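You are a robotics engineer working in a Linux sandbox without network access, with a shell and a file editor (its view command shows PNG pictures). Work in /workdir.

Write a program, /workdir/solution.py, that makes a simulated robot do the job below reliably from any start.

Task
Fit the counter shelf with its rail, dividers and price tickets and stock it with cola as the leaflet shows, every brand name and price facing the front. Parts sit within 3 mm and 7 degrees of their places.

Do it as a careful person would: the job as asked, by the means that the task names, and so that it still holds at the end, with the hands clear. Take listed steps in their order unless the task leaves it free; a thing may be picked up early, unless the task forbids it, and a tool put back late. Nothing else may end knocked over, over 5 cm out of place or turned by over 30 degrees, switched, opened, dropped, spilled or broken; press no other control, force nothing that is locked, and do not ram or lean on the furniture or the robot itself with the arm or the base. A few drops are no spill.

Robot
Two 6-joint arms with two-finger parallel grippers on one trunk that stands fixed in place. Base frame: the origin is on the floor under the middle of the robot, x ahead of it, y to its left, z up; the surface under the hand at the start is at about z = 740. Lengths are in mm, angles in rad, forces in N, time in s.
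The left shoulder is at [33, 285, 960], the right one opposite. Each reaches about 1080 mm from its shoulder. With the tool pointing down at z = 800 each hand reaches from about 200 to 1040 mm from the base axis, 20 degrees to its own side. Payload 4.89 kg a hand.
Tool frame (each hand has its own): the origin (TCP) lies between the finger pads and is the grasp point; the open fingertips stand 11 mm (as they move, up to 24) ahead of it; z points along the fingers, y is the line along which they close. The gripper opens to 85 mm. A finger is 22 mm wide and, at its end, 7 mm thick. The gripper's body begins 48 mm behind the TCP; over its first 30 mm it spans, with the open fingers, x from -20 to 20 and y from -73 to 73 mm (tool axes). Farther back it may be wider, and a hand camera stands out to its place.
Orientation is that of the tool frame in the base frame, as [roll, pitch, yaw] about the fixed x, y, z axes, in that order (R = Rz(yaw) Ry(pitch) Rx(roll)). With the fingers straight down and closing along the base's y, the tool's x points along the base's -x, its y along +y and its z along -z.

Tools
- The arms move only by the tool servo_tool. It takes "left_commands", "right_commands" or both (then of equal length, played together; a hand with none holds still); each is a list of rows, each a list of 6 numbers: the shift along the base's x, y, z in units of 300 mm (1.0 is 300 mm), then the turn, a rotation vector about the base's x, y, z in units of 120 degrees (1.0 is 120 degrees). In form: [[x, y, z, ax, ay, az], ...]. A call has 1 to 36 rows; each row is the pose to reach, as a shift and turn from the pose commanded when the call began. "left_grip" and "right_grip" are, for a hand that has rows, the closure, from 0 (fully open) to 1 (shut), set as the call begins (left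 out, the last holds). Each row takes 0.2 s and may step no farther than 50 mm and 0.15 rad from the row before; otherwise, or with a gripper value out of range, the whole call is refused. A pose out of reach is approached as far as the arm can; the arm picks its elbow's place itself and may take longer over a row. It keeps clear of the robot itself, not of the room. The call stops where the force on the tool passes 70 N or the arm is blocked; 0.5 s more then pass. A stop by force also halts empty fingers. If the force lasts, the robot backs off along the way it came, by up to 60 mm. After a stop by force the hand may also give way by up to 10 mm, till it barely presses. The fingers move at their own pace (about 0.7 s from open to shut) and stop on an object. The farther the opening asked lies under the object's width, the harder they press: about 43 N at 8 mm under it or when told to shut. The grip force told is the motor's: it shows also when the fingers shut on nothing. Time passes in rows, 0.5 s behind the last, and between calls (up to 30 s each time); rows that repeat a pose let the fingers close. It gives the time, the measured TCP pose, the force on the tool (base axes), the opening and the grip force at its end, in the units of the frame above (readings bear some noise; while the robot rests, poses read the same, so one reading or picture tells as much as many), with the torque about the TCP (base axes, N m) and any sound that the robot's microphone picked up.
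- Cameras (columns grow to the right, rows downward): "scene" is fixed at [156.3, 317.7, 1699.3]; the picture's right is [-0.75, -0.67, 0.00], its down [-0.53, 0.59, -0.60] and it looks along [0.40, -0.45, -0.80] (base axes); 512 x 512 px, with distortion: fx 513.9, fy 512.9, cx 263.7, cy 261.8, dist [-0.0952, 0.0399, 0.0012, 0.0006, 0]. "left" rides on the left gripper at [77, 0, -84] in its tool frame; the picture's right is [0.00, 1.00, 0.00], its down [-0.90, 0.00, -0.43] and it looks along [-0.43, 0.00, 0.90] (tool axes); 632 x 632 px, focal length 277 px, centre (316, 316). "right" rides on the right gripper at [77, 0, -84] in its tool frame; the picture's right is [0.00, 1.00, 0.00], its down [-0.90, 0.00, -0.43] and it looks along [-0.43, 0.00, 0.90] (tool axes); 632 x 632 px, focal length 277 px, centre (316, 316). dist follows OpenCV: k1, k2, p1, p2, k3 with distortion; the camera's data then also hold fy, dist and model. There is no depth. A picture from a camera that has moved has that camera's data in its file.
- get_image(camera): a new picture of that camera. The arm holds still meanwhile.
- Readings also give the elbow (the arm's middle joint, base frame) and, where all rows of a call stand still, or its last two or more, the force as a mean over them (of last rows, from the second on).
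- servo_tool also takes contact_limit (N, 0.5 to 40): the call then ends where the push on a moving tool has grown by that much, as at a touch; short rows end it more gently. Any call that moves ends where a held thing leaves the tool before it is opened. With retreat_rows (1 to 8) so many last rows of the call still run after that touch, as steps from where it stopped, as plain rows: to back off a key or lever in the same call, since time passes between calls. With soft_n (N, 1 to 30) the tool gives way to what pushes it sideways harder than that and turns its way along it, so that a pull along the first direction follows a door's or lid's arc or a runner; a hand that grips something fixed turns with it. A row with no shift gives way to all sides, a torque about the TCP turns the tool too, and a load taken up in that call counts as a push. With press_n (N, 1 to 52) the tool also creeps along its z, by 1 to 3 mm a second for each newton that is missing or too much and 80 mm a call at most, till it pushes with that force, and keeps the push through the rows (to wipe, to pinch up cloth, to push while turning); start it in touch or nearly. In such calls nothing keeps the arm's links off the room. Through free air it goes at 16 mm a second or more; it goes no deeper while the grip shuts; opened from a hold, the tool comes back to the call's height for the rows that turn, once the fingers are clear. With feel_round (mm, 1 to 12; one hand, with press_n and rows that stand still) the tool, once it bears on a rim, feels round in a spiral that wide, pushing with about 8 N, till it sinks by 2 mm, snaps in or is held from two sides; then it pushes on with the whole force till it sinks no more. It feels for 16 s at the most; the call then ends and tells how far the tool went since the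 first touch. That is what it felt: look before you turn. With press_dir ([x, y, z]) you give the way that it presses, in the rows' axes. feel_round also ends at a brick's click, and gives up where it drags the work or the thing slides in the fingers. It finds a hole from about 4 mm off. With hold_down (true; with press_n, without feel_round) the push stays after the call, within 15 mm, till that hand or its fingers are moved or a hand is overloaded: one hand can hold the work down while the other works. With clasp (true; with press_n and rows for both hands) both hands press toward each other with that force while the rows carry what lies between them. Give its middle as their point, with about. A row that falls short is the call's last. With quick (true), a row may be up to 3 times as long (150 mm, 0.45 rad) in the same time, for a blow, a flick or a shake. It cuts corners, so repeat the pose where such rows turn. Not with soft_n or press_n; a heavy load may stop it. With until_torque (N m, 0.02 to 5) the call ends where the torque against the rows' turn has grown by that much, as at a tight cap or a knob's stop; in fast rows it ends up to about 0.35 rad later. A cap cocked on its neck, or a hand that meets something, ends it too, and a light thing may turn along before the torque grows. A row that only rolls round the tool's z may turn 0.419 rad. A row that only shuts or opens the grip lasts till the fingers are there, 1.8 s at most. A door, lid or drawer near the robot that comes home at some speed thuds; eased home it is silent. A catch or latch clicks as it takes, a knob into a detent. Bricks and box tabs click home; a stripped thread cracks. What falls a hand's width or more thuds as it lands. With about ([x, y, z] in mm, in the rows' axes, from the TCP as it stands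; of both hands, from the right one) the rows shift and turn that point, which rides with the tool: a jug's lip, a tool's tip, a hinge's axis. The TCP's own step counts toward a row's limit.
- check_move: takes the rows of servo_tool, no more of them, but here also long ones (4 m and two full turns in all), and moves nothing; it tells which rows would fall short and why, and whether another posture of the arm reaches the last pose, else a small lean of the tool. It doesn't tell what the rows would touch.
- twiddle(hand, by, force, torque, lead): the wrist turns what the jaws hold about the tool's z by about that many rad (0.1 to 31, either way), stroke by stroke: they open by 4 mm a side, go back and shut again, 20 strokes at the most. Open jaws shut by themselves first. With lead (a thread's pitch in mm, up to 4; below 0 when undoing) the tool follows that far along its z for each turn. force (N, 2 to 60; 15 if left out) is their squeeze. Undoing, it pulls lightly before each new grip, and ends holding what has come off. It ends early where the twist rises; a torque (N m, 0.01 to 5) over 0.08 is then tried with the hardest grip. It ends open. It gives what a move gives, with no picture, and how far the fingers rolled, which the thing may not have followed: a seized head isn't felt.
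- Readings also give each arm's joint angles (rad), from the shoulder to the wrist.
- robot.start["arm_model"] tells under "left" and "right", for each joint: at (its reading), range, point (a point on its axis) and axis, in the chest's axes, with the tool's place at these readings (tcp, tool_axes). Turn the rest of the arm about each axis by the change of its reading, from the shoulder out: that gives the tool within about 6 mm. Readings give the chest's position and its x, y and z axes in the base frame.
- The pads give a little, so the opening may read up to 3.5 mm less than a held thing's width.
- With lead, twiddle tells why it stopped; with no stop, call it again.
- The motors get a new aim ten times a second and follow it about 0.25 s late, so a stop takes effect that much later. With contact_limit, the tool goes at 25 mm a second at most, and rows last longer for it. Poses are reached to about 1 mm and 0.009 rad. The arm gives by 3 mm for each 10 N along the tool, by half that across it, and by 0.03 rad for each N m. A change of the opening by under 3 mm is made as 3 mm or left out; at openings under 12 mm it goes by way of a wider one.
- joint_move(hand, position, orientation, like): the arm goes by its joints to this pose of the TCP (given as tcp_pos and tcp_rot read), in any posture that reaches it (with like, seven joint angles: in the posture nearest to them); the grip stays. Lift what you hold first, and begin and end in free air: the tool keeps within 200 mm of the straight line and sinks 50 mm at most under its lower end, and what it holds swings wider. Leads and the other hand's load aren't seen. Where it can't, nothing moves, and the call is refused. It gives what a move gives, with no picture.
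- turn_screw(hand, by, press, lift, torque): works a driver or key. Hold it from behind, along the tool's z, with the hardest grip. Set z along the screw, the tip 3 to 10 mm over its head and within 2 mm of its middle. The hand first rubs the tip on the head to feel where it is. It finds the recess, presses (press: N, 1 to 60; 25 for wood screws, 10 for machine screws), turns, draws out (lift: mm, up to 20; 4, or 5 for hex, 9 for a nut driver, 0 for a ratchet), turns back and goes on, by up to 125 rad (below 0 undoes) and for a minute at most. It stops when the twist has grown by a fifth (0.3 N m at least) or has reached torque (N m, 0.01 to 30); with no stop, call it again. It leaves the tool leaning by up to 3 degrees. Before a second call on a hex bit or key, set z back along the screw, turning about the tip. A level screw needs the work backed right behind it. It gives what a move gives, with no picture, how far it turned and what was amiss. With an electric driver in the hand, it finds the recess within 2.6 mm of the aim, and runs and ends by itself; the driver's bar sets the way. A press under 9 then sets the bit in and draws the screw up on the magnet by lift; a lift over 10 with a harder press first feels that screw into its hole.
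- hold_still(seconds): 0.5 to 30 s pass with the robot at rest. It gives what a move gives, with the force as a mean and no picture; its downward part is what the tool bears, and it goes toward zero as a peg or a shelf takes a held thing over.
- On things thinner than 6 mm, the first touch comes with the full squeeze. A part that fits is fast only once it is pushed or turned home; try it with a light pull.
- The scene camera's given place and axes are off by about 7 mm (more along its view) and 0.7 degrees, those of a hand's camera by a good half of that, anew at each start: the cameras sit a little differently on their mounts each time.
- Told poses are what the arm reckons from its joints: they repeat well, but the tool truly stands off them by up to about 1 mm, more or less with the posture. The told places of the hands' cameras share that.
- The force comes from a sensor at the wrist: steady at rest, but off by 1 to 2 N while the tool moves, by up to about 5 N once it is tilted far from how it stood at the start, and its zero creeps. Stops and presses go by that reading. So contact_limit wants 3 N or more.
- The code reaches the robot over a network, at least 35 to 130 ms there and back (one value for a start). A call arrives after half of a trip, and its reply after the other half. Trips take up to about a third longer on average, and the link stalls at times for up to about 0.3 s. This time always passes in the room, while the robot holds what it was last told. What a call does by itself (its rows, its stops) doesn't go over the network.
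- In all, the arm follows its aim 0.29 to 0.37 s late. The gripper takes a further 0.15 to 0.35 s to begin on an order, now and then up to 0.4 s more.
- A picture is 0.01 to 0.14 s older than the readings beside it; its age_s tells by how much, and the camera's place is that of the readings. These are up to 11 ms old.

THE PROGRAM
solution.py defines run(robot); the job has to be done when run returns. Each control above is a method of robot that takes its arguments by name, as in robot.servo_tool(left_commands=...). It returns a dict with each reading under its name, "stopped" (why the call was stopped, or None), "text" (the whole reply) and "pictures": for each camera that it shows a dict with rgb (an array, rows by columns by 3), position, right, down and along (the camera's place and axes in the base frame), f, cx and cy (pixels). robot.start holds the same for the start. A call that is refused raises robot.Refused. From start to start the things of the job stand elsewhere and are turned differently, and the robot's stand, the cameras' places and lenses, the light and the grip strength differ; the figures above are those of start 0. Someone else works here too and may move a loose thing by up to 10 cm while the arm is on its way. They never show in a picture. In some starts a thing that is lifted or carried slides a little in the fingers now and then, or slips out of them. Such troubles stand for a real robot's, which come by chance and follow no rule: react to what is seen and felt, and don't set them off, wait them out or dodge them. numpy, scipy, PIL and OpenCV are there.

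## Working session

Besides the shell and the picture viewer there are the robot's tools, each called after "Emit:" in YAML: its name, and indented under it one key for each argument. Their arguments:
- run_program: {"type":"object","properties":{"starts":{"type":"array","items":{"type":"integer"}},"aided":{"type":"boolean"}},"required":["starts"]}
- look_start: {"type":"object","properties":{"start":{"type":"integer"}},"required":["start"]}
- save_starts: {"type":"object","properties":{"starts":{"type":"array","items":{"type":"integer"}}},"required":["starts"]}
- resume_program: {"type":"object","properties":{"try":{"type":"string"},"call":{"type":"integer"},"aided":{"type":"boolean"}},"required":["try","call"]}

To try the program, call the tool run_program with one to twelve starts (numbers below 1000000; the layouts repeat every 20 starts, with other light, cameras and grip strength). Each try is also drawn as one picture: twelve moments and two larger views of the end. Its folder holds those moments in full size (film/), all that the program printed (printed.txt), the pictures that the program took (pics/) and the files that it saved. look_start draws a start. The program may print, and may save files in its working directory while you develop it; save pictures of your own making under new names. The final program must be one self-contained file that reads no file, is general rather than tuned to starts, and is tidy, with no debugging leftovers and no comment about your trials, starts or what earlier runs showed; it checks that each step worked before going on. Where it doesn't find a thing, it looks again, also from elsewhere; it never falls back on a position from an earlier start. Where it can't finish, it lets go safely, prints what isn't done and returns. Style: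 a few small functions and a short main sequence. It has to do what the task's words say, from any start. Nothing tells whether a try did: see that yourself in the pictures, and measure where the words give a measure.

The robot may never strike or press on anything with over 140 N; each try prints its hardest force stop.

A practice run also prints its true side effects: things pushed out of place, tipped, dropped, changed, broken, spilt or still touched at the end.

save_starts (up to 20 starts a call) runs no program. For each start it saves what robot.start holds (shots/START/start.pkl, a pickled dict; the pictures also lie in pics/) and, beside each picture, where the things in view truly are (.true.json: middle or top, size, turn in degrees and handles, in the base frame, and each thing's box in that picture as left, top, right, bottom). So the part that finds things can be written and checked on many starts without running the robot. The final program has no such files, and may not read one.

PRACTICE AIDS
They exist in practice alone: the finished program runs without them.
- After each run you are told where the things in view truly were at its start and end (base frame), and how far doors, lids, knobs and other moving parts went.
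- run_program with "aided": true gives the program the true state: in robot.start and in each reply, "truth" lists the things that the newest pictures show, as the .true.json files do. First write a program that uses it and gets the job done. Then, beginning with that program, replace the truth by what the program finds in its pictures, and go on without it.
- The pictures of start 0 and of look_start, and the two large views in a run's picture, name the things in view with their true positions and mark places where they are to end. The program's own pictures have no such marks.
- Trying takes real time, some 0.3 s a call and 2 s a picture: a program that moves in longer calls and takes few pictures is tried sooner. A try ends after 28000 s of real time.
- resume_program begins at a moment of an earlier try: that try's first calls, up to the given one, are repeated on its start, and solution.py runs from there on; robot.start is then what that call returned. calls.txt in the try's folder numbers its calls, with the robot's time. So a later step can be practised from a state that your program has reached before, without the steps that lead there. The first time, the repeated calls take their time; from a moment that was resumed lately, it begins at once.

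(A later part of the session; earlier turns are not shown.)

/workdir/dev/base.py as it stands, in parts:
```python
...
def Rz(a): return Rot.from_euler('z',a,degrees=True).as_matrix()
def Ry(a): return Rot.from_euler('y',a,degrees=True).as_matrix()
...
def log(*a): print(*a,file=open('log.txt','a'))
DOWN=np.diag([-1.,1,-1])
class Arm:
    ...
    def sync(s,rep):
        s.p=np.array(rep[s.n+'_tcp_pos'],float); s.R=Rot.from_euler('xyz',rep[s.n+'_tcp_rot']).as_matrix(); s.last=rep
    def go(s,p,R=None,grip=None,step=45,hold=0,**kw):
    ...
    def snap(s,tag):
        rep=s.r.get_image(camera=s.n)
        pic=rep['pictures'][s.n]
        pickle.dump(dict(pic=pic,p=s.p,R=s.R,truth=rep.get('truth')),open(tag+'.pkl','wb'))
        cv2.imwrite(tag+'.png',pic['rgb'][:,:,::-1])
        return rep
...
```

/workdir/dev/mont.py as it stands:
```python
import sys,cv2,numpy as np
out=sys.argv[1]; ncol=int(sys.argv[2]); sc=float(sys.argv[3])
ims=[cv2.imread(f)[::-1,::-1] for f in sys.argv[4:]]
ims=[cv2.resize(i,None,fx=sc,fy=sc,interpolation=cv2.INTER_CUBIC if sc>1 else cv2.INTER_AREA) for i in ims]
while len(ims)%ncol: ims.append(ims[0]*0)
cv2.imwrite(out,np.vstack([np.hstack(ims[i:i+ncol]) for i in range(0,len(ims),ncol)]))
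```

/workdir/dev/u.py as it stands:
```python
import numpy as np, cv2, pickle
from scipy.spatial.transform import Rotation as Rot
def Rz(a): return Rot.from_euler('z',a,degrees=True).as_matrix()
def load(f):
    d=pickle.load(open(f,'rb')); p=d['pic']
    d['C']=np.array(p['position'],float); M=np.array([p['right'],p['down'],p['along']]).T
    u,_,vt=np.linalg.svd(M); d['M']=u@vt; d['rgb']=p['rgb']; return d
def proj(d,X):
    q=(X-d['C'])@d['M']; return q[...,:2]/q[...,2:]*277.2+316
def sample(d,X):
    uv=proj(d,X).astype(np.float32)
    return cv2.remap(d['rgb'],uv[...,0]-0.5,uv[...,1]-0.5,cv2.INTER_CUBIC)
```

View /workdir/pics/a.png

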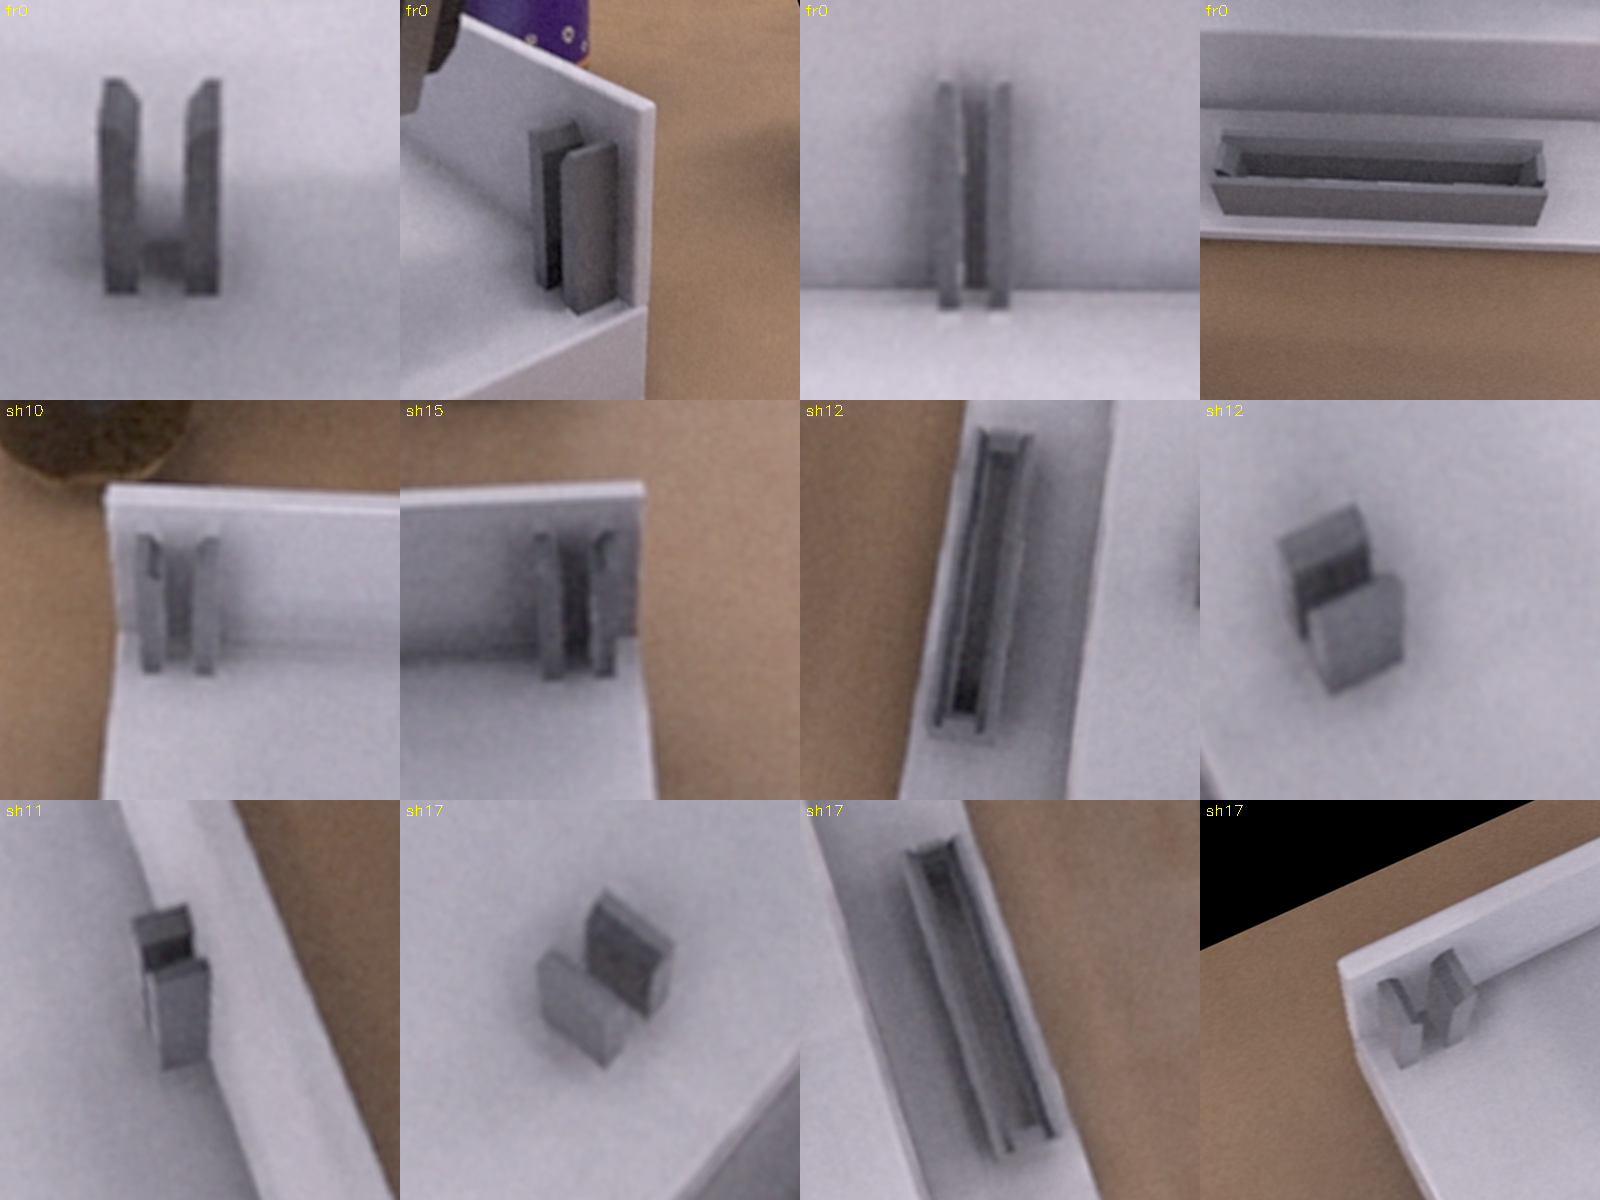

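```bash
cd /workdir; cat > dev/fitshelf.py <<'EOF'
import sys; sys.path.insert(0,'dev')
from u import *
from scipy.optimize import least_squares
from scipy.ndimage import map_coordinates, gaussian_filter1d
import itertools, json
P=dict(xb=89,xi=84,xf=-57,hw=176,yi=172,zf=25,zs=72,zb=100,lw=136,lz=4,xl=-89,
 px0=-37,px1=-26,pg=2.6,po=6,pz=45,bx0=76,bz=65,pitch=86,rx=-44.5,rg=3,ro=6.5,ry=164,rz=63,tx=-79.5,td=6,tl=31.5,tz=16,ty=86)
def boxes(p):
    g=type('g',(),p); B=[]
    def add(m,x,y,z): B.append((m,[min(x),min(y),min(z)],[max(x),max(y),max(z)]))
    add(1,(g.xf,g.xb),(-g.hw,g.hw),(0,g.zf)); add(1,(g.xi,g.xb),(-g.hw,g.hw),(g.zf,g.zb)); add(1,(g.xl,g.xf),(-g.lw,g.lw),(0,g.lz))
    for s in (-1,1):
        add(1,(g.xf,g.xi),(s*g.yi,s*g.hw),(g.zf,g.zs))
        add(2,(g.tx-g.td,g.tx+g.td),(s*g.ty-g.tl,s*g.ty+g.tl),(g.lz,g.tz))
        for t in (-1,1): add(2,(g.rx+t*g.rg,g.rx+t*g.ro),(s*g.ry,s*g.yi),(g.zf,g.rz))
        for k in (-1,0,1):
            y=(k*g.pitch+s*g.pg,k*g.pitch+s*g.po)
            add(2,(g.px0,g.px1),y,(g.zf,g.pz)); add(2,(g.bx0,g.xi),y,(g.zf,g.bz))
    return np.array([b[0] for b in B]),np.array([b[1] for b in B],float),np.array([b[2] for b in B],float)
def samples(mat,lo,hi):
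    o=[]
    for i in range(len(mat)):
        for ax in range(3):
            L=hi[i,ax]-lo[i,ax]; st=6 if mat[i]==1 else 2
            n=int((L-3)//st)+1
            if L<4.5: continue
            for a,b in itertools.product((0,1),(0,1)):
                for t in (np.arange(n)-(n-1)/2)*st/L+.5:
                    f=[a,b]; f.insert(ax,t); o.append([i,ax]+f)
    o=np.array(o); return o[:,0].astype(int),o[:,1].astype(int),o[:,2:]
def cast(C,D,lo,hi):
    t0=(lo[None]-C)/D[:,None]; t1=(hi[None]-C)/D[:,None]
    tn=np.minimum(t0,t1).max(-1); tf=np.maximum(t0,t1).min(-1)
    t=np.where((tn<tf)&(tn>0),tn,np.inf); return t.argmin(1),t.min(1)
def cam(d,m): return d['C']+d['M']@m[:3], d['M']@Rot.from_rotvec(m[3:6]/300).as_matrix()
def pr(C,M,X): q=(X-C)@M; return q[:,:2]/q[:,2:]*277.2+315.5
def measure(d,m,O,p,rng):
    mat,lo,hi=boxes(p); lo=lo+O;hi=hi+O; bi,ax,fr=samples(mat,lo,hi)
    X=lo[bi]+(hi[bi]-lo[bi])*fr; C,M=cam(d,m)
    uv=pr(C,M,X); T=pr(C,M,X+np.eye(3)[ax])-uv; ln=np.linalg.norm(T,axis=1); N=np.c_[-T[:,1],T[:,0]]/ln[:,None]
    ok=(((X-C)@M)[:,2]>30)&(uv>12).all(1)&(uv<620).all(1)&(ln>0.25)
    ok&=cast(C,X-C+1e-9,lo+.02,hi-.02)[1]>0.999
    def matat(o):
        i,t=cast(C,np.c_[(uv+N*o-315.5)/277.2,np.ones(len(uv))]@M.T,lo,hi); return np.where(np.isfinite(t),mat[i],0)
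    a,b=matat(-.3),matat(.3); ok&=(a!=b)&((a==1)|(b==1))&(matat(-2.5)==a)&(matat(2.5)==b)
    sg=np.where(b==1,1,-1); N=N*sg[:,None]
    s=np.arange(-rng-2,rng+2.01,.5); Q=uv[:,None]+N[:,None]*s[None,:,None]
    prof=map_coordinates(d['B'],[Q[...,1],Q[...,0]],order=1)
    ok&=map_coordinates(d['G'],[uv[:,1],uv[:,0]],order=0)==0
    g=gaussian_filter1d(prof,1.2,axis=1,order=1); k=g[:,4:-4].argmax(1)+4; r=np.arange(len(k))
    y0,y1,y2=g[r,k-1],g[r,k],g[r,k+1]; ok&=(y1>=y0)&(y1>=y2)&(y1>4)
    off=s[k]+.25*(y0-y2)/(y0-2*y1+y2-1e-9)
    return bi[ok],fr[ok],(uv+N*off[:,None])[ok],N[ok],uv[ok],np.where((a==2)|(b==2),2,0)[ok]
if __name__=='__main__':
    V=[load(f'runs/004_start0/{n}.pkl') for n in [f'sh{i}' for i in range(18)]+['fr0','fr1','fr2']]+[load(f'runs/003_start0/{n}.pkl') for n in 'shelf_top shelf_top2 shelf_l shelf_m shelf_r rack_top rack_l rack_r rack_r2'.split()]
    G=cv2.dilate((np.max([d['rgb'].max(2) for d in V],0)<110).astype(np.uint8),np.ones((15,15)))
    G|=cv2.dilate(cv2.morphologyEx((np.median([d['rgb'].max(2) for d in V],0)<60).astype(np.uint8),cv2.MORPH_CLOSE,np.ones((21,21))),np.ones((15,15)))
    for d in V: d['B']=cv2.GaussianBlur(d['rgb'][...,2].astype(np.float32),(0,0),.6); d['G']=G
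    m=np.zeros(6); O=np.array([627,-150,740.]); e=np.zeros((len(V),3))
    for it,rng in enumerate([10,7,6,5,4,3,2,2,1.5,1.5]):
        free=[k for k in P if k not in ('xb','zb')] if it>1 else []
        Ms=[measure(d,m,O+e[j],P,rng) for j,d in enumerate(V)]
        def res(x):
            p=dict(P); p.update(zip(free,x[9:9+len(free)])); mat,lo,hi=boxes(p); o=[]; ee=x[9+len(free):].reshape(-1,3)
            for j,(d,(bi,fr,q,N,_,_)) in enumerate(zip(V,Ms)):
                o.append(((pr(*cam(d,x[:6]),x[6:9]+ee[j]+lo[bi]+(hi[bi]-lo[bi])*fr)-q)*N).sum(1))
            return np.concatenate(o+[ee.ravel()*(2 if it>3 else 50),0.05*(x[9:9+len(free)]-[P[k] for k in free])])
        r=least_squares(res,np.r_[m,O,[P[k] for k in free],e.ravel()],loss='cauchy',f_scale=max(.3,rng/5),max_nfev=15)
        m,O=r.x[:6],r.x[6:9]; P.update(zip(free,r.x[9:])); e=r.x[9+len(free):].reshape(-1,3)
        print(it,len(r.fun),np.median(abs(r.fun)).round(3),m.round(2),O.round(2),flush=True)
    print({k:round(float(v),2) for k,v in P.items()}); print(e.round(1).tolist())
    ims=[]
    for j in (0,9,12,18):
        im=cv2.resize(V[j]['rgb'],None,fx=1.3,fy=1.3)
        for q,u in zip(Ms[j][2],Ms[j][4]): cv2.circle(im,tuple(((u+.5)*1.3).astype(int)),1,(0,255,0) if np.linalg.norm(q-u)<.7 else (255,0,0),-1)
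        ims.append(im[::-1,::-1,::-1])
    cv2.imwrite('pics/a.png',np.vstack([np.hstack(ims[:2]),np.hstack(ims[2:])]))
EOF
time python3 dev/fitshelf.py
```

```text
0 13688 1.637 [-3.06 -2.86 -3.24 -1.49 -0.78 -0.46] [ 626.36 -149.42  740.38]
1 14212 1.206 [-2.67 -2.17 -4.78 -1.12 -1.52 -0.46] [ 626.37 -149.4   742.11]
2 13945 0.476 [-3.   -1.72 -4.44 -0.82 -1.14 -0.17] [ 626.7  -149.34  741.25]
3 12631 0.351 [-3.11 -1.7  -4.39 -0.78 -1.03 -0.12] [ 626.69 -149.35  741.07]
4 12374 0.255 [-3.07 -4.21 -7.81 -0.65 -1.12 -0.13] [ 629.27 -149.24  739.24]
5 12296 0.218 [-3.1  -4.18 -7.76 -0.66 -1.09 -0.13] [ 629.24 -149.25  739.24]
6 11911 0.194 [-3.08 -4.17 -7.77 -0.63 -1.13 -0.13] [ 629.27 -149.25  739.14]
7 11882 0.188 [-3.07 -4.15 -7.77 -0.62 -1.13 -0.13] [ 629.26 -149.25  739.17]
8 11548 0.173 [-3.07 -4.18 -7.83 -0.61 -1.14 -0.14] [ 629.31 -149.25  739.15]
9 11584 0.171 [-3.07 -4.15 -7.82 -0.61 -1.15 -0.14] [ 629.28 -149.25  739.19]
{'xb': 89.0, 'xi': 82.87, 'xf': -61.09, 'hw': 181.21, 'yi': 177.25, 'zf': 28.22, 'zs': 69.06, 'zb': 100.0, 'lw': 138.98, 'lz': 3.19, 'xl': -94.23, 'px0': -42.46, 'px1': -31.42, 'pg': 2.72, 'po': 6.67, 'pz': 50.42, 'bx0': 72.84, 'bz': 69.02, 'pitch': 88.55, 'rx': -50.88, 'rg': -1.15, 'ro': 4.99, 'ry': 167.87, 'rz': 60.73, 'tx': -84.46, 'td': 5.95, 'tl': 32.82, 'tz': 14.9, 'ty': 88.61}
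[[0.1, 0.2, -1.8], [0.0, 0.0, -1.8], [-0.0, -0.1, -2.3], [0.3, 0.1, -2.0], [0.1, 0.0, -1.8], [-0.0, -0.0, -1.8], [-0.1, 0.1, -1.8], [0.1, 0.1, -2.0], [-0.0, -0.1, -2.2], [1.1, -1.7, 0.0], [1.0, -5.7, -0.2], [-1.4, -1.5, -0.5], [2.1, 0.8, 0.8], [-0.7, -0.2, -0.0], [1.3, 1.6, -0.3], [1.2, 4.6, -0.3], [-1.4, 2.8, -0.3], [2.2, -0.1, 0.1], [0.0, 2.7, 0.9], [0.0, -0.3, 0.9], [-0.0, -2.7, 0.6], [-2.5, -0.2, -0.9], [-2.2, 0.1, 2.0], [-0.6, -2.6, 1.1], [-0.5, -0.2, 1.0], [-0.6, 2.6, 1.0], [3.6, 0.1, 0.1], [5.7, -1.6, 0.4], [5.7, 3.3, 0.6], [5.9, 3.3, 0.5]]
real	0m43.890s
user	1m5.437s
sys	0m0.363s
```

View /workdir/pics/a.png

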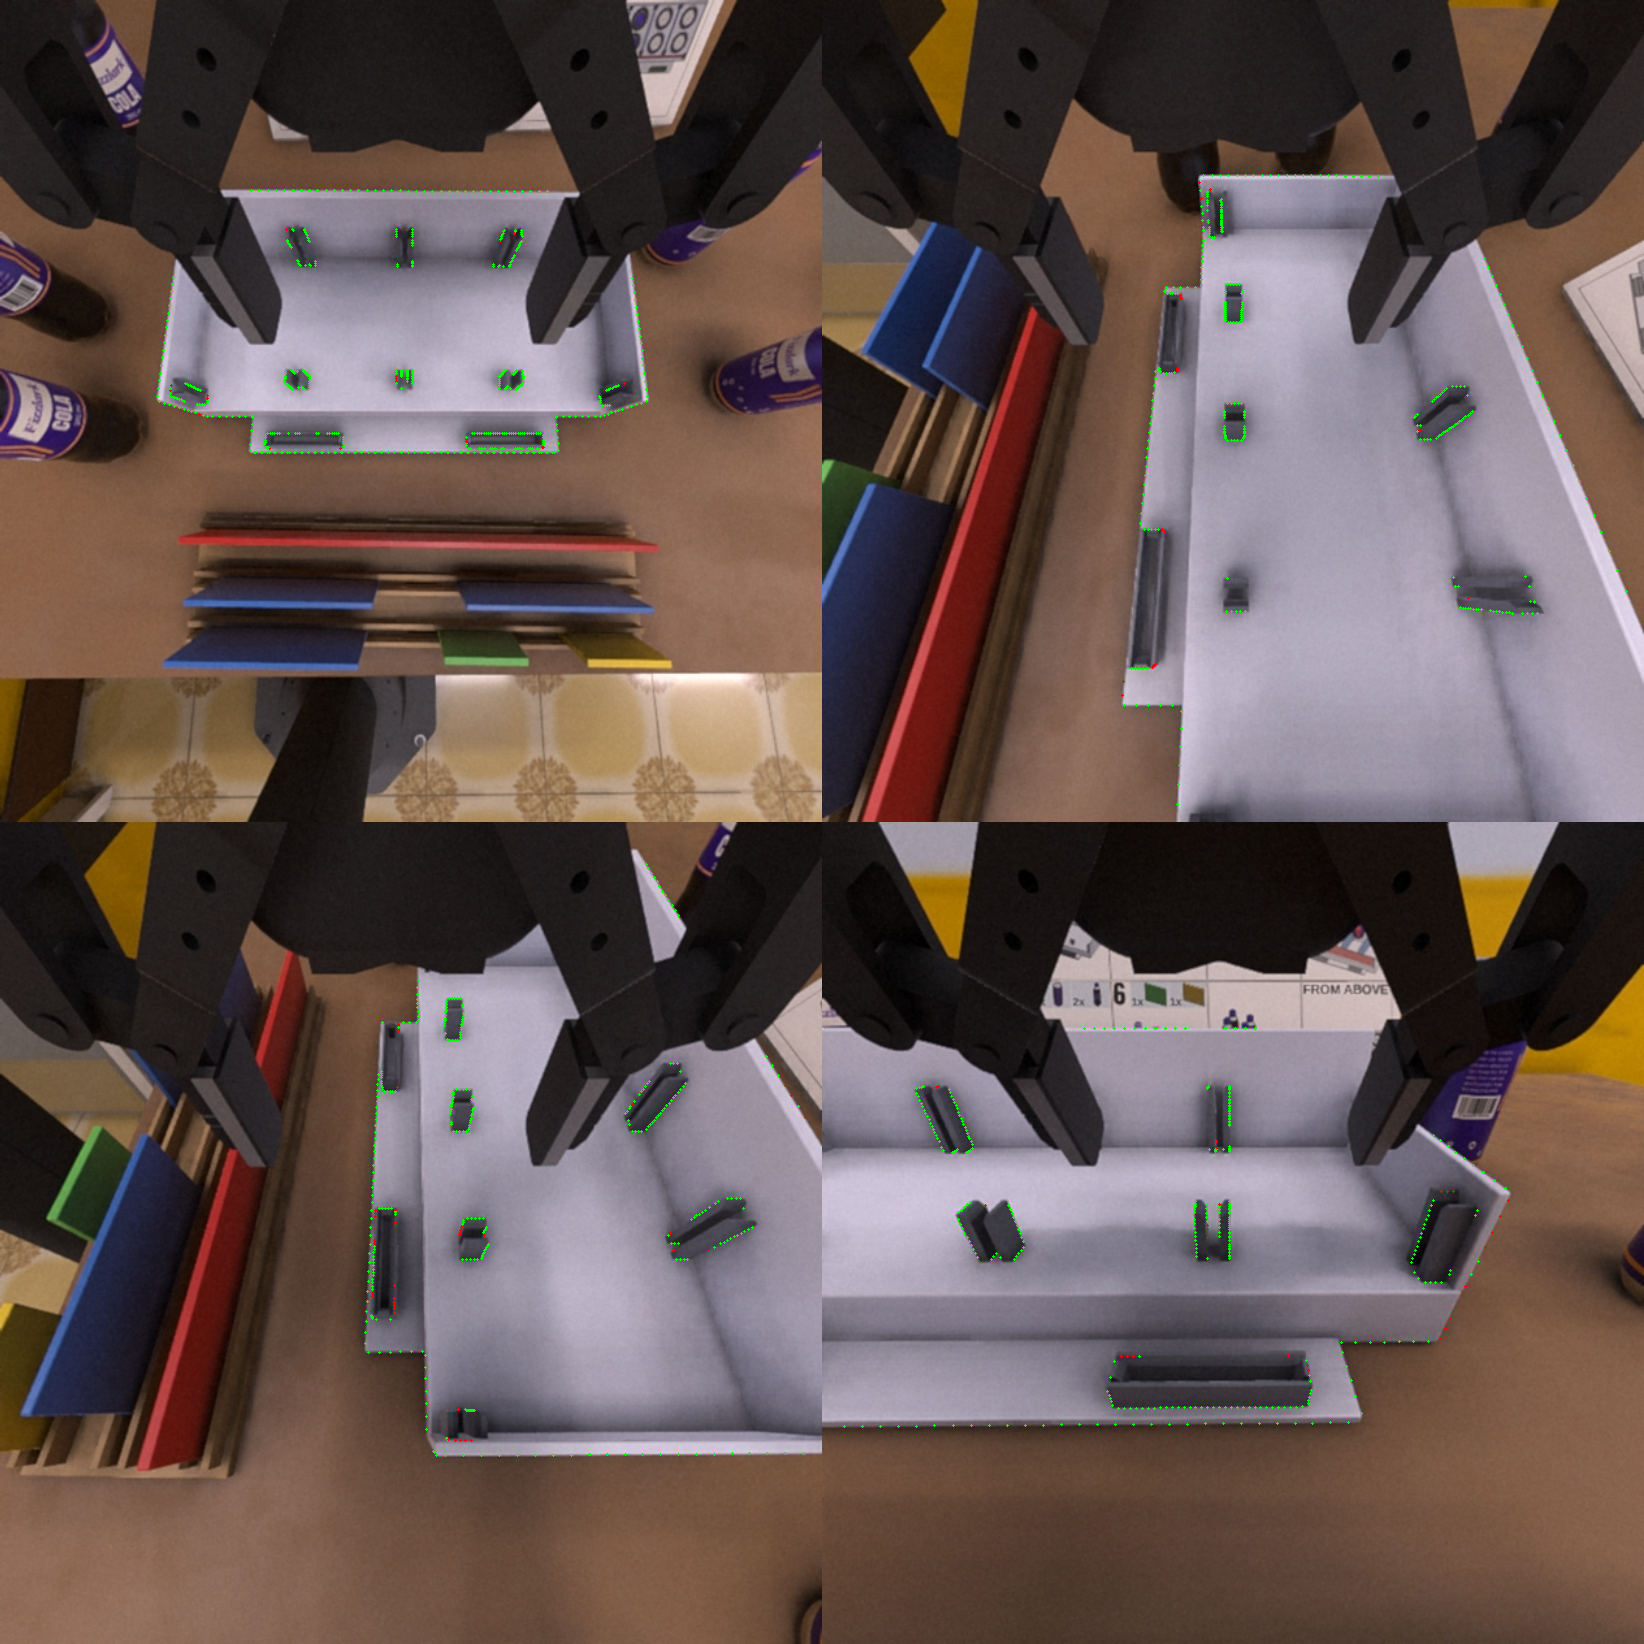

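```bash
cd /workdir; python3 - <<'EOF'
import re
s=open('dev/fitshelf.py').read()
s=re.sub(r"P=dict\(xb.*?ty=86\)","P=dict(xb=89,xi=83,xf=-57,hw=176,yi=172,zf=28,zs=68,zb=100,lw=135,lz=3,xl=-89,px0=-38.6,px1=-28,pg=2.6,po=6.5,pz=50,bx0=73,bz=68,pitch=86,rx=-45,rg=3,ro=7,ry=163,rz=61,tx=-79.5,td=6,tl=32,tz=15,ty=86)",s,flags=re.S)
s=s.replace("('xb','zb')","('xb','hw','xl','rg','pg')").replace("(2 if it>3 else 50)","(4 if it>3 else 50)").replace("[10,7,6,5,4,3,2,2,1.5,1.5]","[6,4,4,4,3,3,2,2,1.5,1.5]").replace("m=np.zeros(6); O","m=np.array([-3,-1.7,-4.4,-.7,-1.1,-.1]); O").replace("if it>3 else 50)","if it>5 else 50)")
open('dev/fitshelf.py','w').write(s)
EOF
time python3 dev/fitshelf.py
```

```text
0 13780 0.52 [-3.02 -1.03 -5.07 -0.35 -1.11 -0.15] [ 626.81 -149.36  743.35]
1 12576 0.365 [-3.08 -1.46 -4.79 -0.71 -1.06 -0.12] [ 626.75 -149.35  743.22]
2 12568 0.253 [-3.08 -1.72 -4.12 -0.8  -1.1  -0.14] [ 626.74 -149.31  743.82]
3 12622 0.257 [-3.09 -1.71 -4.01 -0.77 -1.09 -0.14] [ 626.73 -149.31  743.96]
4 11878 0.224 [-3.1  -1.66 -3.96 -0.75 -1.09 -0.13] [ 626.76 -149.32  743.75]
5 11817 0.222 [-3.1  -1.66 -3.96 -0.75 -1.09 -0.13] [ 626.76 -149.32  743.69]
6 11573 0.193 [-3.03 -1.59 -4.   -0.67 -1.14 -0.14] [ 626.77 -149.34  743.61]
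7 11440 0.188 [-3.02 -1.58 -4.02 -0.66 -1.15 -0.14] [ 626.78 -149.34  743.58]
8 11183 0.174 [-3.03 -1.61 -4.01 -0.68 -1.15 -0.14] [ 626.78 -149.34  743.55]
9 11117 0.172 [-3.02 -1.61 -4.02 -0.69 -1.15 -0.14] [ 626.79 -149.34  743.53]
{'xb': 89.0, 'xi': 83.0, 'xf': -56.81, 'hw': 176.0, 'yi': 171.97, 'zf': 27.34, 'zs': 67.03, 'zb': 97.03, 'lw': 134.99, 'lz': 3.05, 'xl': -89.0, 'px0': -38.7, 'px1': -28.0, 'pg': 2.6, 'po': 6.48, 'pz': 48.87, 'bx0': 73.3, 'bz': 66.93, 'pitch': 86.0, 'rx': -44.8, 'rg': 3.0, 'ro': 7.02, 'ry': 163.12, 'rz': 58.99, 'tx': -79.51, 'td': 5.77, 'tl': 31.87, 'tz': 14.44, 'ty': 86.06}
[[-0.1, 0.3, 0.1], [-0.1, 0.1, 0.1], [-0.2, -0.0, -0.3], [0.2, 0.1, -0.0], [-0.0, 0.1, 0.0], [-0.2, 0.0, 0.2], [-0.1, 0.1, 0.1], [-0.0, 0.1, -0.0], [-0.1, -0.0, -0.3], [-0.0, -0.1, -0.0], [-0.2, -0.5, -0.2], [0.1, 0.1, -0.0], [0.0, 0.0, 0.3], [0.0, -0.1, -0.0], [0.1, -0.0, -0.2], [0.0, 0.1, -0.3], [0.0, -0.2, -0.0], [0.1, -0.2, -0.4], [0.0, 0.0, 0.0], [0.0, -0.3, 0.1], [-0.1, -0.2, -0.2], [-0.0, -0.2, 0.2], [0.2, 0.1, 0.1], [-0.0, -0.2, 0.1], [0.1, -0.1, 0.0], [0.0, -0.1, 0.0], [0.1, -0.2, -0.0], [0.0, -0.1, -0.3], [0.0, 0.2, -0.0], [-0.0, 0.3, -0.4]]
real	0m37.794s
user	0m57.274s
sys	0m0.292s
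```

```bash
cd /workdir; head -7 runs/004_start0/printed.txt | sed 's/.*F /F /'; d=runs/004_start0;  python3 dev/mont.py pics/a.png 4 0.6 $d/g25.png $d/g50.png $d/g75.png $d/closed.png
cat dev/base.py > solution.py; cat >> solution.py <<'EOF'
def err(A,p,R):
    r=A.last; return (np.array(r[A.n+'_tcp_pos'])-p).round(1), (1000*Rot.from_matrix(Rot.from_euler('xyz',r[A.n+'_tcp_rot']).as_matrix()@R.T).as_rotvec()).round(0)
def settle(A,p,R,n=3):
    p=np.array(p,float)
    A.go(p,R); log('  e',*err(A,p,R))
    A.last=A.r.hold_still(seconds=1); log('  hold',*err(A,p,R))
    for k in range(n):
        A.sync(A.last); A.go(p,R); log('  e',*err(A,p,R))
def tr(A,name):
    return [t for t in A.last.get('truth',[]) if name in t['name']]
def run(robot):
    L=Arm(robot,'left'); R=Arm(robot,'right')
    L.go([400,450,1150])
    Rg=Rz(-91)@DOWN
    settle(R,[469,-161,900],Rg)
    R.go(R.p,Rg,grip=0.72,hold=4)
    settle(R,[469,-161,830],Rg)
    R.snap('pre')
    R.go([469,-161,797],Rg,step=10)
    R.go(R.p,grip=1,hold=5); log(R.last['text'])
    R.snap('grip'); log(tr(R,'rail'))
    R.go([469,-161,880],step=20); log(tr(R,'rail'))
    Rp=Rz(-90)@DOWN
    settle(R,[582.2,-150,875],Rp); log(tr(R,'rail'))
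    R.snap('over'); log(tr(R,'rail'))
    L.go([500,80,1050],Rz(-30)@Ry(-10)@DOWN); L.snap('obs')
    R.go([582.2,-150,819],Rp,step=3,contact_limit=5); log(R.last['text'])
    R.go(R.p+[0,0,-3],Rp,step=1,contact_limit=5); log(R.last['text'])
    R.snap('in'); log(tr(R,'rail')); L.snap('obs2')
EOF
```

```text
F [-0.3, -0.1, 0.0] w 85.2 t 2.3 []
F [0.5, 0.2, -0.6] w 0.0 t 3.9 []
F [0.8, 0.1, -0.2] w 20.9 t 6.2 []
F [0.6, 0.0, -0.1] w 42.7 t 8.5 []
F [0.7, 0.3, 0.2] w 64.1 t 11.0 []
F [0.8, 0.2, 0.1] w 84.7 t 13.3 []
F [1.0, 0.2, -0.6] w 84.7 t 15.0 []
```

Emit:
run_program:
  starts: [0]
  aided: true

```text
start 0: the program ran to its end; ended at 40 s after 29 calls; force stops 0; side effects: cs rail is still touched; picture: runs/006_start0/film.png
truly, at the start (base frame, mm): front rail middle [469.0, -161.0, 770.0], turned -91.0 degrees; shelf divider middle [435.0, -68.0, 778.0], turned -91.0 degrees; shelf divider middle [432.0, -252.0, 778.0], turned -91.0 degrees; shelf divider middle [399.0, -59.0, 778.0], turned -91.0 degrees; yellow price ticket middle [395.0, -299.0, 773.0], turned -91.0 degrees; green price ticket middle [396.0, -204.0, 773.0], turned -91.0 degrees; small cola bottle middle [830.0, 90.0, 838.0], turned -47.0 degrees; small cola bottle middle [653.0, 291.0, 838.0], turned -5.0 degrees; small cola bottle middle [662.0, 147.0, 838.0], turned 72.0 degrees; small cola bottle middle [555.0, 102.0, 838.0], turned 8.0 degrees; slim cola can middle [596.0, -453.0, 807.0], turned 164.0 degrees; slim cola can middle [677.0, -598.0, 807.0], turned -122.0 degrees; slim cola can middle [742.0, -407.0, 807.0], turned 18.0 degrees; slim cola can middle [447.0, -584.0, 807.0], turned -39.0 degrees; counter shelf middle [627.0, -150.0, 790.0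], turned -90.0 degrees; leaflet middle [971.0, -217.0, 873.0], turned -87.0 degrees
truly, at the end (base frame, mm): front rail middle [582.0, -149.0, 792.0], turned -90.0 degrees; shelf divider middle [435.0, -68.0, 778.0], turned -91.0 degrees; shelf divider middle [431.0, -252.0, 778.0], turned -91.0 degrees; shelf divider middle [399.0, -59.0, 778.0], turned -91.0 degrees; yellow price ticket middle [394.0, -299.0, 773.0], turned -91.0 degrees; green price ticket middle [396.0, -204.0, 773.0], turned -91.0 degrees; small cola bottle middle [830.0, 90.0, 838.0], turned -47.0 degrees; small cola bottle middle [653.0, 291.0, 838.0], turned -5.0 degrees; small cola bottle middle [662.0, 147.0, 838.0], turned 72.0 degrees; small cola bottle middle [555.0, 102.0, 838.0], turned 8.0 degrees; slim cola can middle [596.0, -453.0, 807.0], turned 164.0 degrees; slim cola can middle [677.0, -598.0, 807.0], turned -122.0 degrees; slim cola can middle [742.0, -407.0, 807.0], turned 18.0 degrees; slim cola can middle [447.0, -584.0, 807.0], turned -39.0 degrees; counter shelf middle [627.0, -150.0, 790.0], turned -90.0 degrees; slotted block middle [433.0, -160.0, 750.0], turned -91.0 degrees
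STOP stopped in row 3 (right hand): the force on the tool changed by as much as was asked; the commanded pose now lies on the row's line, as far along as the tool got
```

View /workdir/pics/a.png

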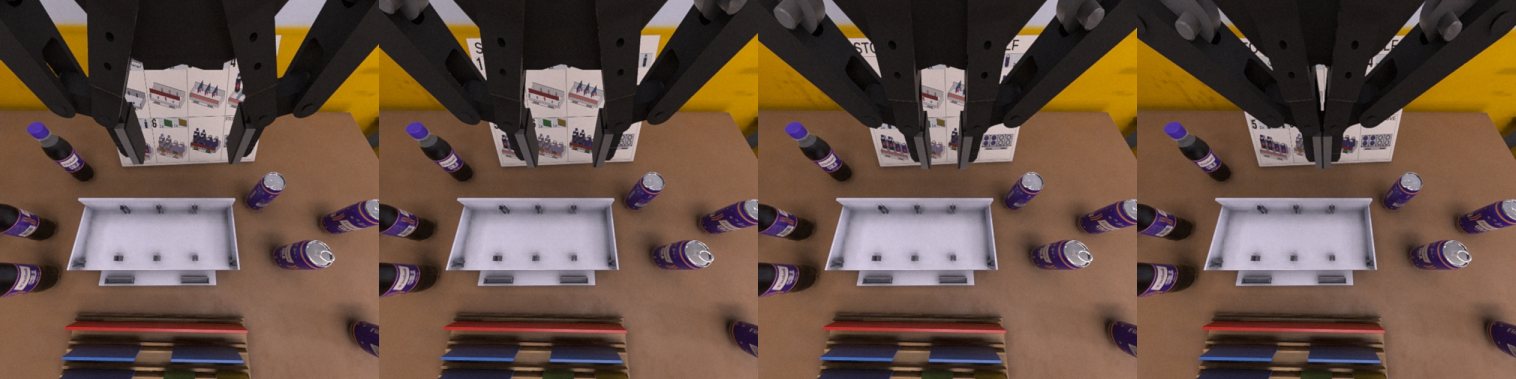

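```bash
cd /workdir; d=runs/006_start0; grep -v -e '^left_' -e chest -e elbow -e 'joint' $d/log.txt | cut -c1-190; python3 dev/mont.py pics/a.png 3 0.8 $d/pre.png $d/grip.png $d/over.png $d/obs.png $d/in.png $d/obs2.png
```

```text
left to [ 400.  450. 1150.] got [399.4, 449.3, 1150.2] [-3.139, 0.004, -3.14] F [-0.3, -0.1, 0.0] w 85.2 t 2.3 []
right to [ 469. -161.  900.] got [468.7, -161.3, 900.3] [3.141, 0.007, 1.548] F [0.6, -0.2, -0.7] w 85.2 t 5.5 []
  e [-0.3 -0.3  0.3] [-7. -0. -5.]
  hold [ 0.1 -0.5  0.5] [-5.  2. -3.]
right to [ 469. -161.  900.] got [468.4, -160.7, 899.5] [-3.14, -0.007, 1.558] F [0.9, 0.1, -0.8] w 85.2 t 8.1 []
  e [-0.6  0.3 -0.5] [7. 1. 5.]
right to [ 469. -161.  900.] got [469.3, -161.6, 899.8] [3.136, 0.0, 1.55] F [0.6, 0.3, -0.5] w 85.2 t 9.1 []
  e [ 0.3 -0.6 -0.2] [-0. -6. -3.]
right to [ 469. -161.  900.] got [468.9, -160.3, 900.2] [-3.14, 0.007, 1.55] F [0.8, 0.2, -0.1] w 85.2 t 10.0 []
  e [-0.1  0.7  0.2] [-7.  2. -3.]
right to [ 469. -161.  900.] got [468.8, -160.3, 900.2] [-3.14, 0.007, 1.55] F [1.0, 0.0, -0.1] w 23.5 t 12.8 []
right to [ 469. -161.  830.] got [468.9, -160.6, 830.7] [-3.14, 0.007, 1.55] F [0.3, 0.5, 0.4] w 23.5 t 13.9 []
  e [-0.1  0.4  0.7] [-7.  2. -3.]
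  hold [-0.2  0.3  0.4] [-5.  2. -3.]
right to [ 469. -161.  830.] got [468.9, -160.8, 829.4] [3.141, -0.005, 1.557] F [0.6, 0.1, 0.4] w 23.5 t 16.5 []
  e [-0.1  0.2 -0.6] [ 5. -1.  4.]
right to [ 469. -161.  830.] got [469.7, -161.5, 830.6] [-3.14, -0.003, 1.557] F [0.1, 0.5, 0.9] w 23.5 t 17.4 []
  e [ 0.7 -0.5  0.6] [3. 2. 4.]
right to [ 469. -161.  830.] got [468.9, -160.4, 829.6] [-3.139, 0.009, 1.548] F [0.7, 0.2, -0.5] w 23.5 t 18.4 []
  e [-0.1  0.6 -0.4] [-9.  3. -5.]
right to [ 469. -161.  797.] got [468.4, -160.7, 796.7] [-3.139, 0.009, 1.548] F [0.6, 0.0, 0.1] w 23.5 t 20.1 []
right to [ 469. -161.  797.] got [468.5, -160.8, 796.8] [-3.139, 0.009, 1.55] F [1.3, -0.2, 0.2] w 4.8 t 22.6 []
clock: 22.6
right_tcp_pos: [468.5, -160.8, 796.8]
right_tcp_rot: [-3.139, 0.009, 1.55]
right_contact_force: [1.3, -0.2, 0.2]
right_mean force: [1.01, 0.07, 0.36]
right_torque: [0.03, 0.07, 0.05]
right_grip_width: 4.8
right_grasp_force: 40.6
[{'name': 'front rail', 'centre': [469.0, -161.0, 771.0], 'size': [342.0, 5.0, 45.0], 'yaw': -91.0, 'tilt': 0, 'foot_top_z': [748.0, 793.0]}]
right to [ 469. -161.  880.] got [468.7, -160.6, 879.7] [-3.139, 0.009, 1.548] F [1.1, -0.1, -1.5] w 4.8 t 24.6 []
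[{'name': 'front rail', 'centre': [469.0, -161.0, 853.0], 'size': [342.0, 5.0, 45.0], 'yaw': -91.0, 'tilt': 0, 'foot_top_z': [831.0, 876.0]}]
right to [ 582.2 -150.   875. ] got [582.5, -149.9, 874.9] [-3.142, 0.005, 1.564] F [0.7, -0.3, -0.4] w 4.8 t 25.9 []
  e [ 0.3  0.1 -0.1] [-5. -0. -7.]
  hold [-0.1  0.  -0.3] [-5. -0. -7.]
right to [ 582.2 -150.   875. ] got [582.0, -150.0, 874.7] [-3.141, 0.005, 1.572] F [0.3, -0.1, -1.2] w 4.8 t 28.5 []
  e [-0.2  0.  -0.3] [-5.  1.  1.]
right to [ 582.2 -150.   875. ] got [582.0, -150.1, 874.8] [3.141, -0.007, 1.573] F [0.1, 0.2, -1.2] w 4.8 t 29.4 []
  e [-0.2 -0.1 -0.2] [ 7. -1.  2.]
right to [ 582.2 -150.   875. ] got [582.9, -149.2, 876.0] [3.141, 0.005, 1.573] F [0.3, 0.1, -1.0] w 4.8 t 30.4 []
  e [0.7 0.8 1. ] [-5. -1.  2.]
[{'name': 'front rail', 'centre': [583.0, -149.0, 849.0], 'size': [342.0, 5.0, 45.0], 'yaw': -90.0, 'tilt': 0, 'foot_top_z': [827.0, 872.0]}]
[{'name': 'front rail', 'centre': [583.0, -149.0, 849.0], 'size': [342.0, 5.0, 45.0], 'yaw': -90.0, 'tilt': 0, 'foot_top_z': [827.0, 872.0]}]
left to [ 500.   80. 1050.] got [500.0, 79.6, 1049.8] [3.14, 0.171, 2.62] F [-0.3, 0.8, -0.3] w 85.2 t 33.1 []
right to [ 582.2 -150.   819. ] got [582.3, -149.4, 819.5] [3.141, 0.005, 1.573] F [0.4, -0.7, -0.5] w 4.8 t 37.8 []
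clock: 37.8
right_tcp_pos: [582.3, -149.4, 819.5]
right_tcp_rot: [3.141, 0.005, 1.573]
right_contact_force: [0.4, -0.7, -0.5]
right_torque: [0.09, 0.05, 0.01]
right_grip_width: 4.8
right_grasp_force: 40.4
right to [ 582.2 -150.   816. ] got [582.0, -149.6, 818.8] [3.141, 0.009, 1.572] F [-0.1, -0.1, 0.5] w 4.8 t 39.3 []
clock: 39.3
right_tcp_pos: [582.0, -149.6, 818.8]
right_tcp_rot: [3.141, 0.009, 1.572]
right_contact_force: [-0.1, -0.1, 0.5]
right_torque: [-0.1, -0.01, -0.02]
right_grip_width: 4.8
right_grasp_force: 40.6
stopped in row 3 (right hand): the force on the tool changed by as much as was asked; the commanded pose now lies on the row's line, as far along as the tool got
[{'name': 'front rail', 'centre': [582.0, -149.0, 792.0], 'size': [342.0, 5.0, 45.0], 'yaw': -90.0, 'tilt': 0, 'foot_top_z': [770.0, 815.0]}]
```

View /workdir/pics/a.png

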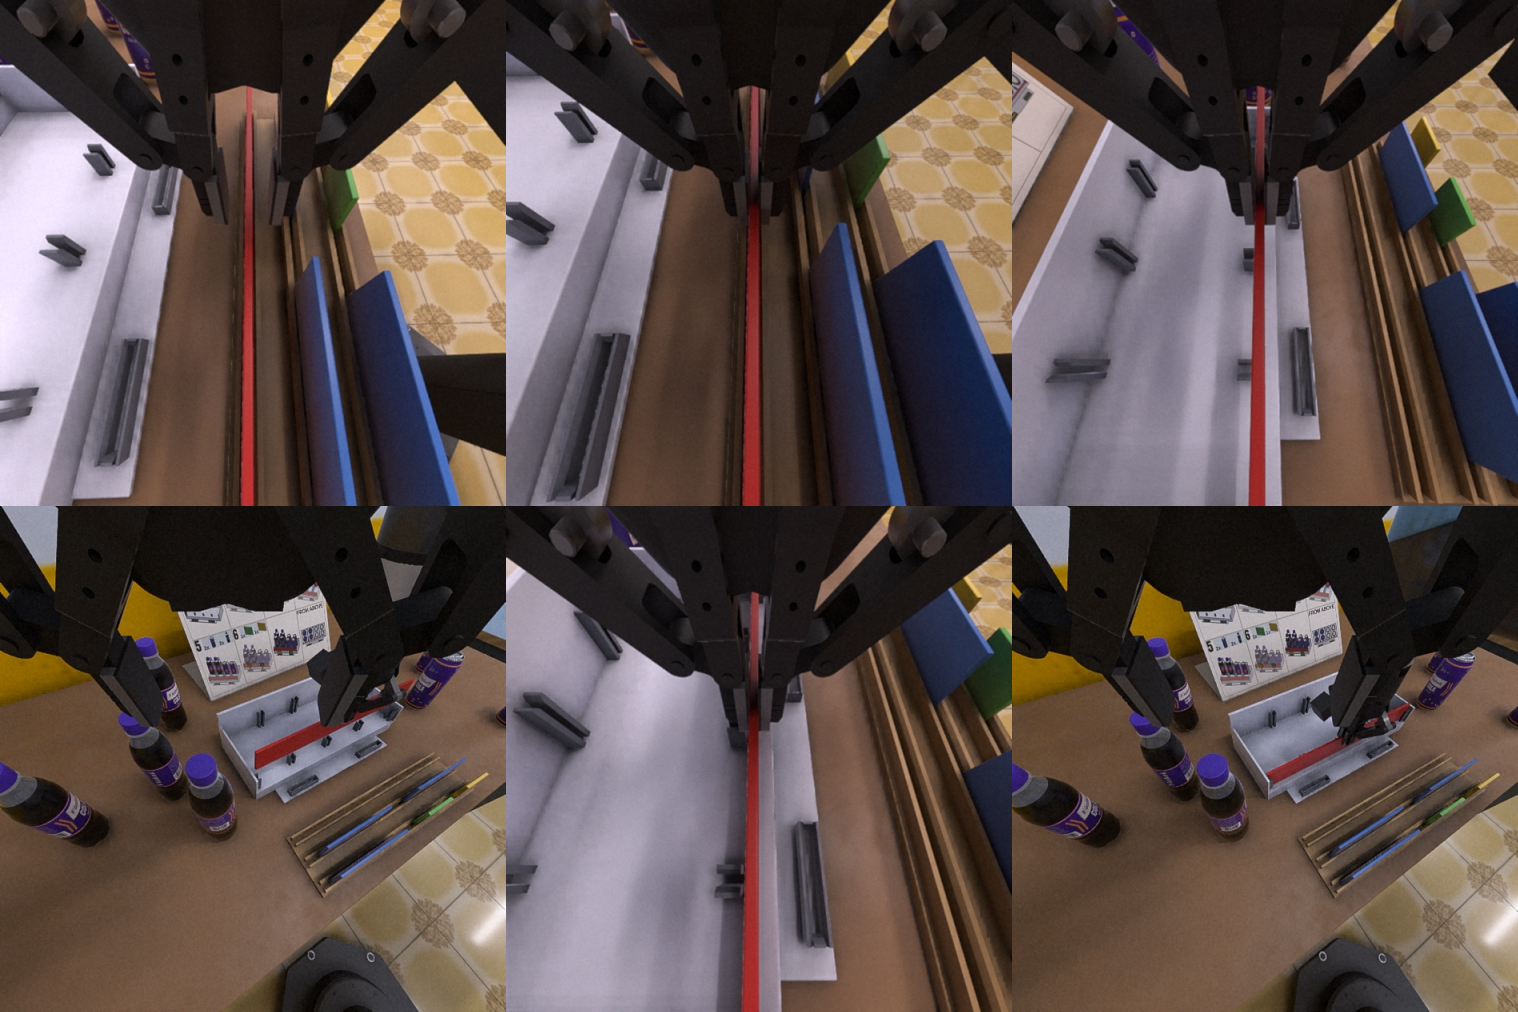

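```bash
cd /workdir; cat dev/base.py > solution.py; cat >> solution.py <<'EOF'
def err(A,p,R):
    r=A.last; return (np.array(r[A.n+'_tcp_pos'])-p).round(1), (1000*Rot.from_matrix(Rot.from_euler('xyz',r[A.n+'_tcp_rot']).as_matrix()@R.T).as_rotvec()).round(0).astype(int)
def run(robot):
    R=Arm(robot,'right'); f=open('e.txt','w')
    p0=np.array([580,-150,950.]); R0=Rz(-90)@DOWN
    def rec(t): print(t,*err(R,p0,R0),(np.array(R.last['right_joint angles'])[[0,1,3,4,5,6]]*1000).round().astype(int),file=f,flush=True)
    R.go(p0,R0); rec('start')
    for k in range(3): R.go(p0,R0); rec('same')
    for k in list(range(1,9))+list(range(7,-3,-1)):
        R.go(p0+[0,0.3*k,0],R0); rec('y%.1f'%(0.3*k))
    R.go(p0,R0)
    for k in list(range(1,9))+list(range(7,-3,-1)):
        R.go(p0,Rot.from_rotvec([0.002*k,0,0]).as_matrix()@R0); rec('rx%d'%(2*k))
    R.go(p0,R0)
    for k in list(range(1,7))+list(range(5,-3,-1)):
        R.go(p0,Rot.from_rotvec([0,0,0.002*k]).as_matrix()@R0); rec('rz%d'%(2*k))
    for k in range(10):
        R.go(p0-[0,0,5*k],R0,step=2); rec('z-%d'%(5*k))
EOF
```

```text
(no output)
```

Emit:
run_program:
  starts: [0]

```text
start 0: the program ran to its end; ended at 69 s after 66 calls; force stops 0; side effects: none; picture: runs/007_start0/film.png
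truly, at the start (base frame, mm): front rail middle [469.0, -161.0, 770.0], turned -91.0 degrees; shelf divider middle [435.0, -68.0, 778.0], turned -91.0 degrees; shelf divider middle [432.0, -252.0, 778.0], turned -91.0 degrees; shelf divider middle [399.0, -59.0, 778.0], turned -91.0 degrees; yellow price ticket middle [395.0, -299.0, 773.0], turned -91.0 degrees; green price ticket middle [396.0, -204.0, 773.0], turned -91.0 degrees; small cola bottle middle [830.0, 90.0, 838.0], turned -47.0 degrees; small cola bottle middle [653.0, 291.0, 838.0], turned -5.0 degrees; small cola bottle middle [662.0, 147.0, 838.0], turned 72.0 degrees; small cola bottle middle [555.0, 102.0, 838.0], turned 8.0 degrees; slim cola can middle [596.0, -453.0, 807.0], turned 164.0 degrees; slim cola can middle [677.0, -598.0, 807.0], turned -122.0 degrees; slim cola can middle [742.0, -407.0, 807.0], turned 18.0 degrees; slim cola can middle [447.0, -584.0, 807.0], turned -39.0 degrees; counter shelf middle [627.0, -150.0, 790.0], turned -90.0 degrees; leaflet middle [971.0, -217.0, 873.0], turned -87.0 degrees
truly, at the end (base frame, mm): front rail middle [469.0, -161.0, 770.0], turned -91.0 degrees; shelf divider middle [435.0, -68.0, 778.0], turned -91.0 degrees; shelf divider middle [432.0, -252.0, 778.0], turned -91.0 degrees; shelf divider middle [399.0, -59.0, 778.0], turned -91.0 degrees; yellow price ticket middle [395.0, -299.0, 773.0], turned -91.0 degrees; green price ticket middle [396.0, -204.0, 773.0], turned -91.0 degrees; small cola bottle middle [830.0, 90.0, 838.0], turned -47.0 degrees; small cola bottle middle [653.0, 291.0, 838.0], turned -5.0 degrees; small cola bottle middle [662.0, 147.0, 838.0], turned 72.0 degrees; small cola bottle middle [555.0, 102.0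, 838.0], turned 8.0 degrees; slim cola can middle [596.0, -453.0, 807.0], turned 164.0 degrees; slim cola can middle [742.0, -407.0, 807.0], turned 18.0 degrees; slim cola can middle [447.0, -584.0, 807.0], turned -39.0 degrees; counter shelf middle [627.0, -150.0, 790.0], turned -90.0 degrees; slotted block middle [433.0, -160.0, 750.0], turned -91.0 degrees; leaflet middle [971.0, -217.0, 873.0], turned -87.0 degrees
```

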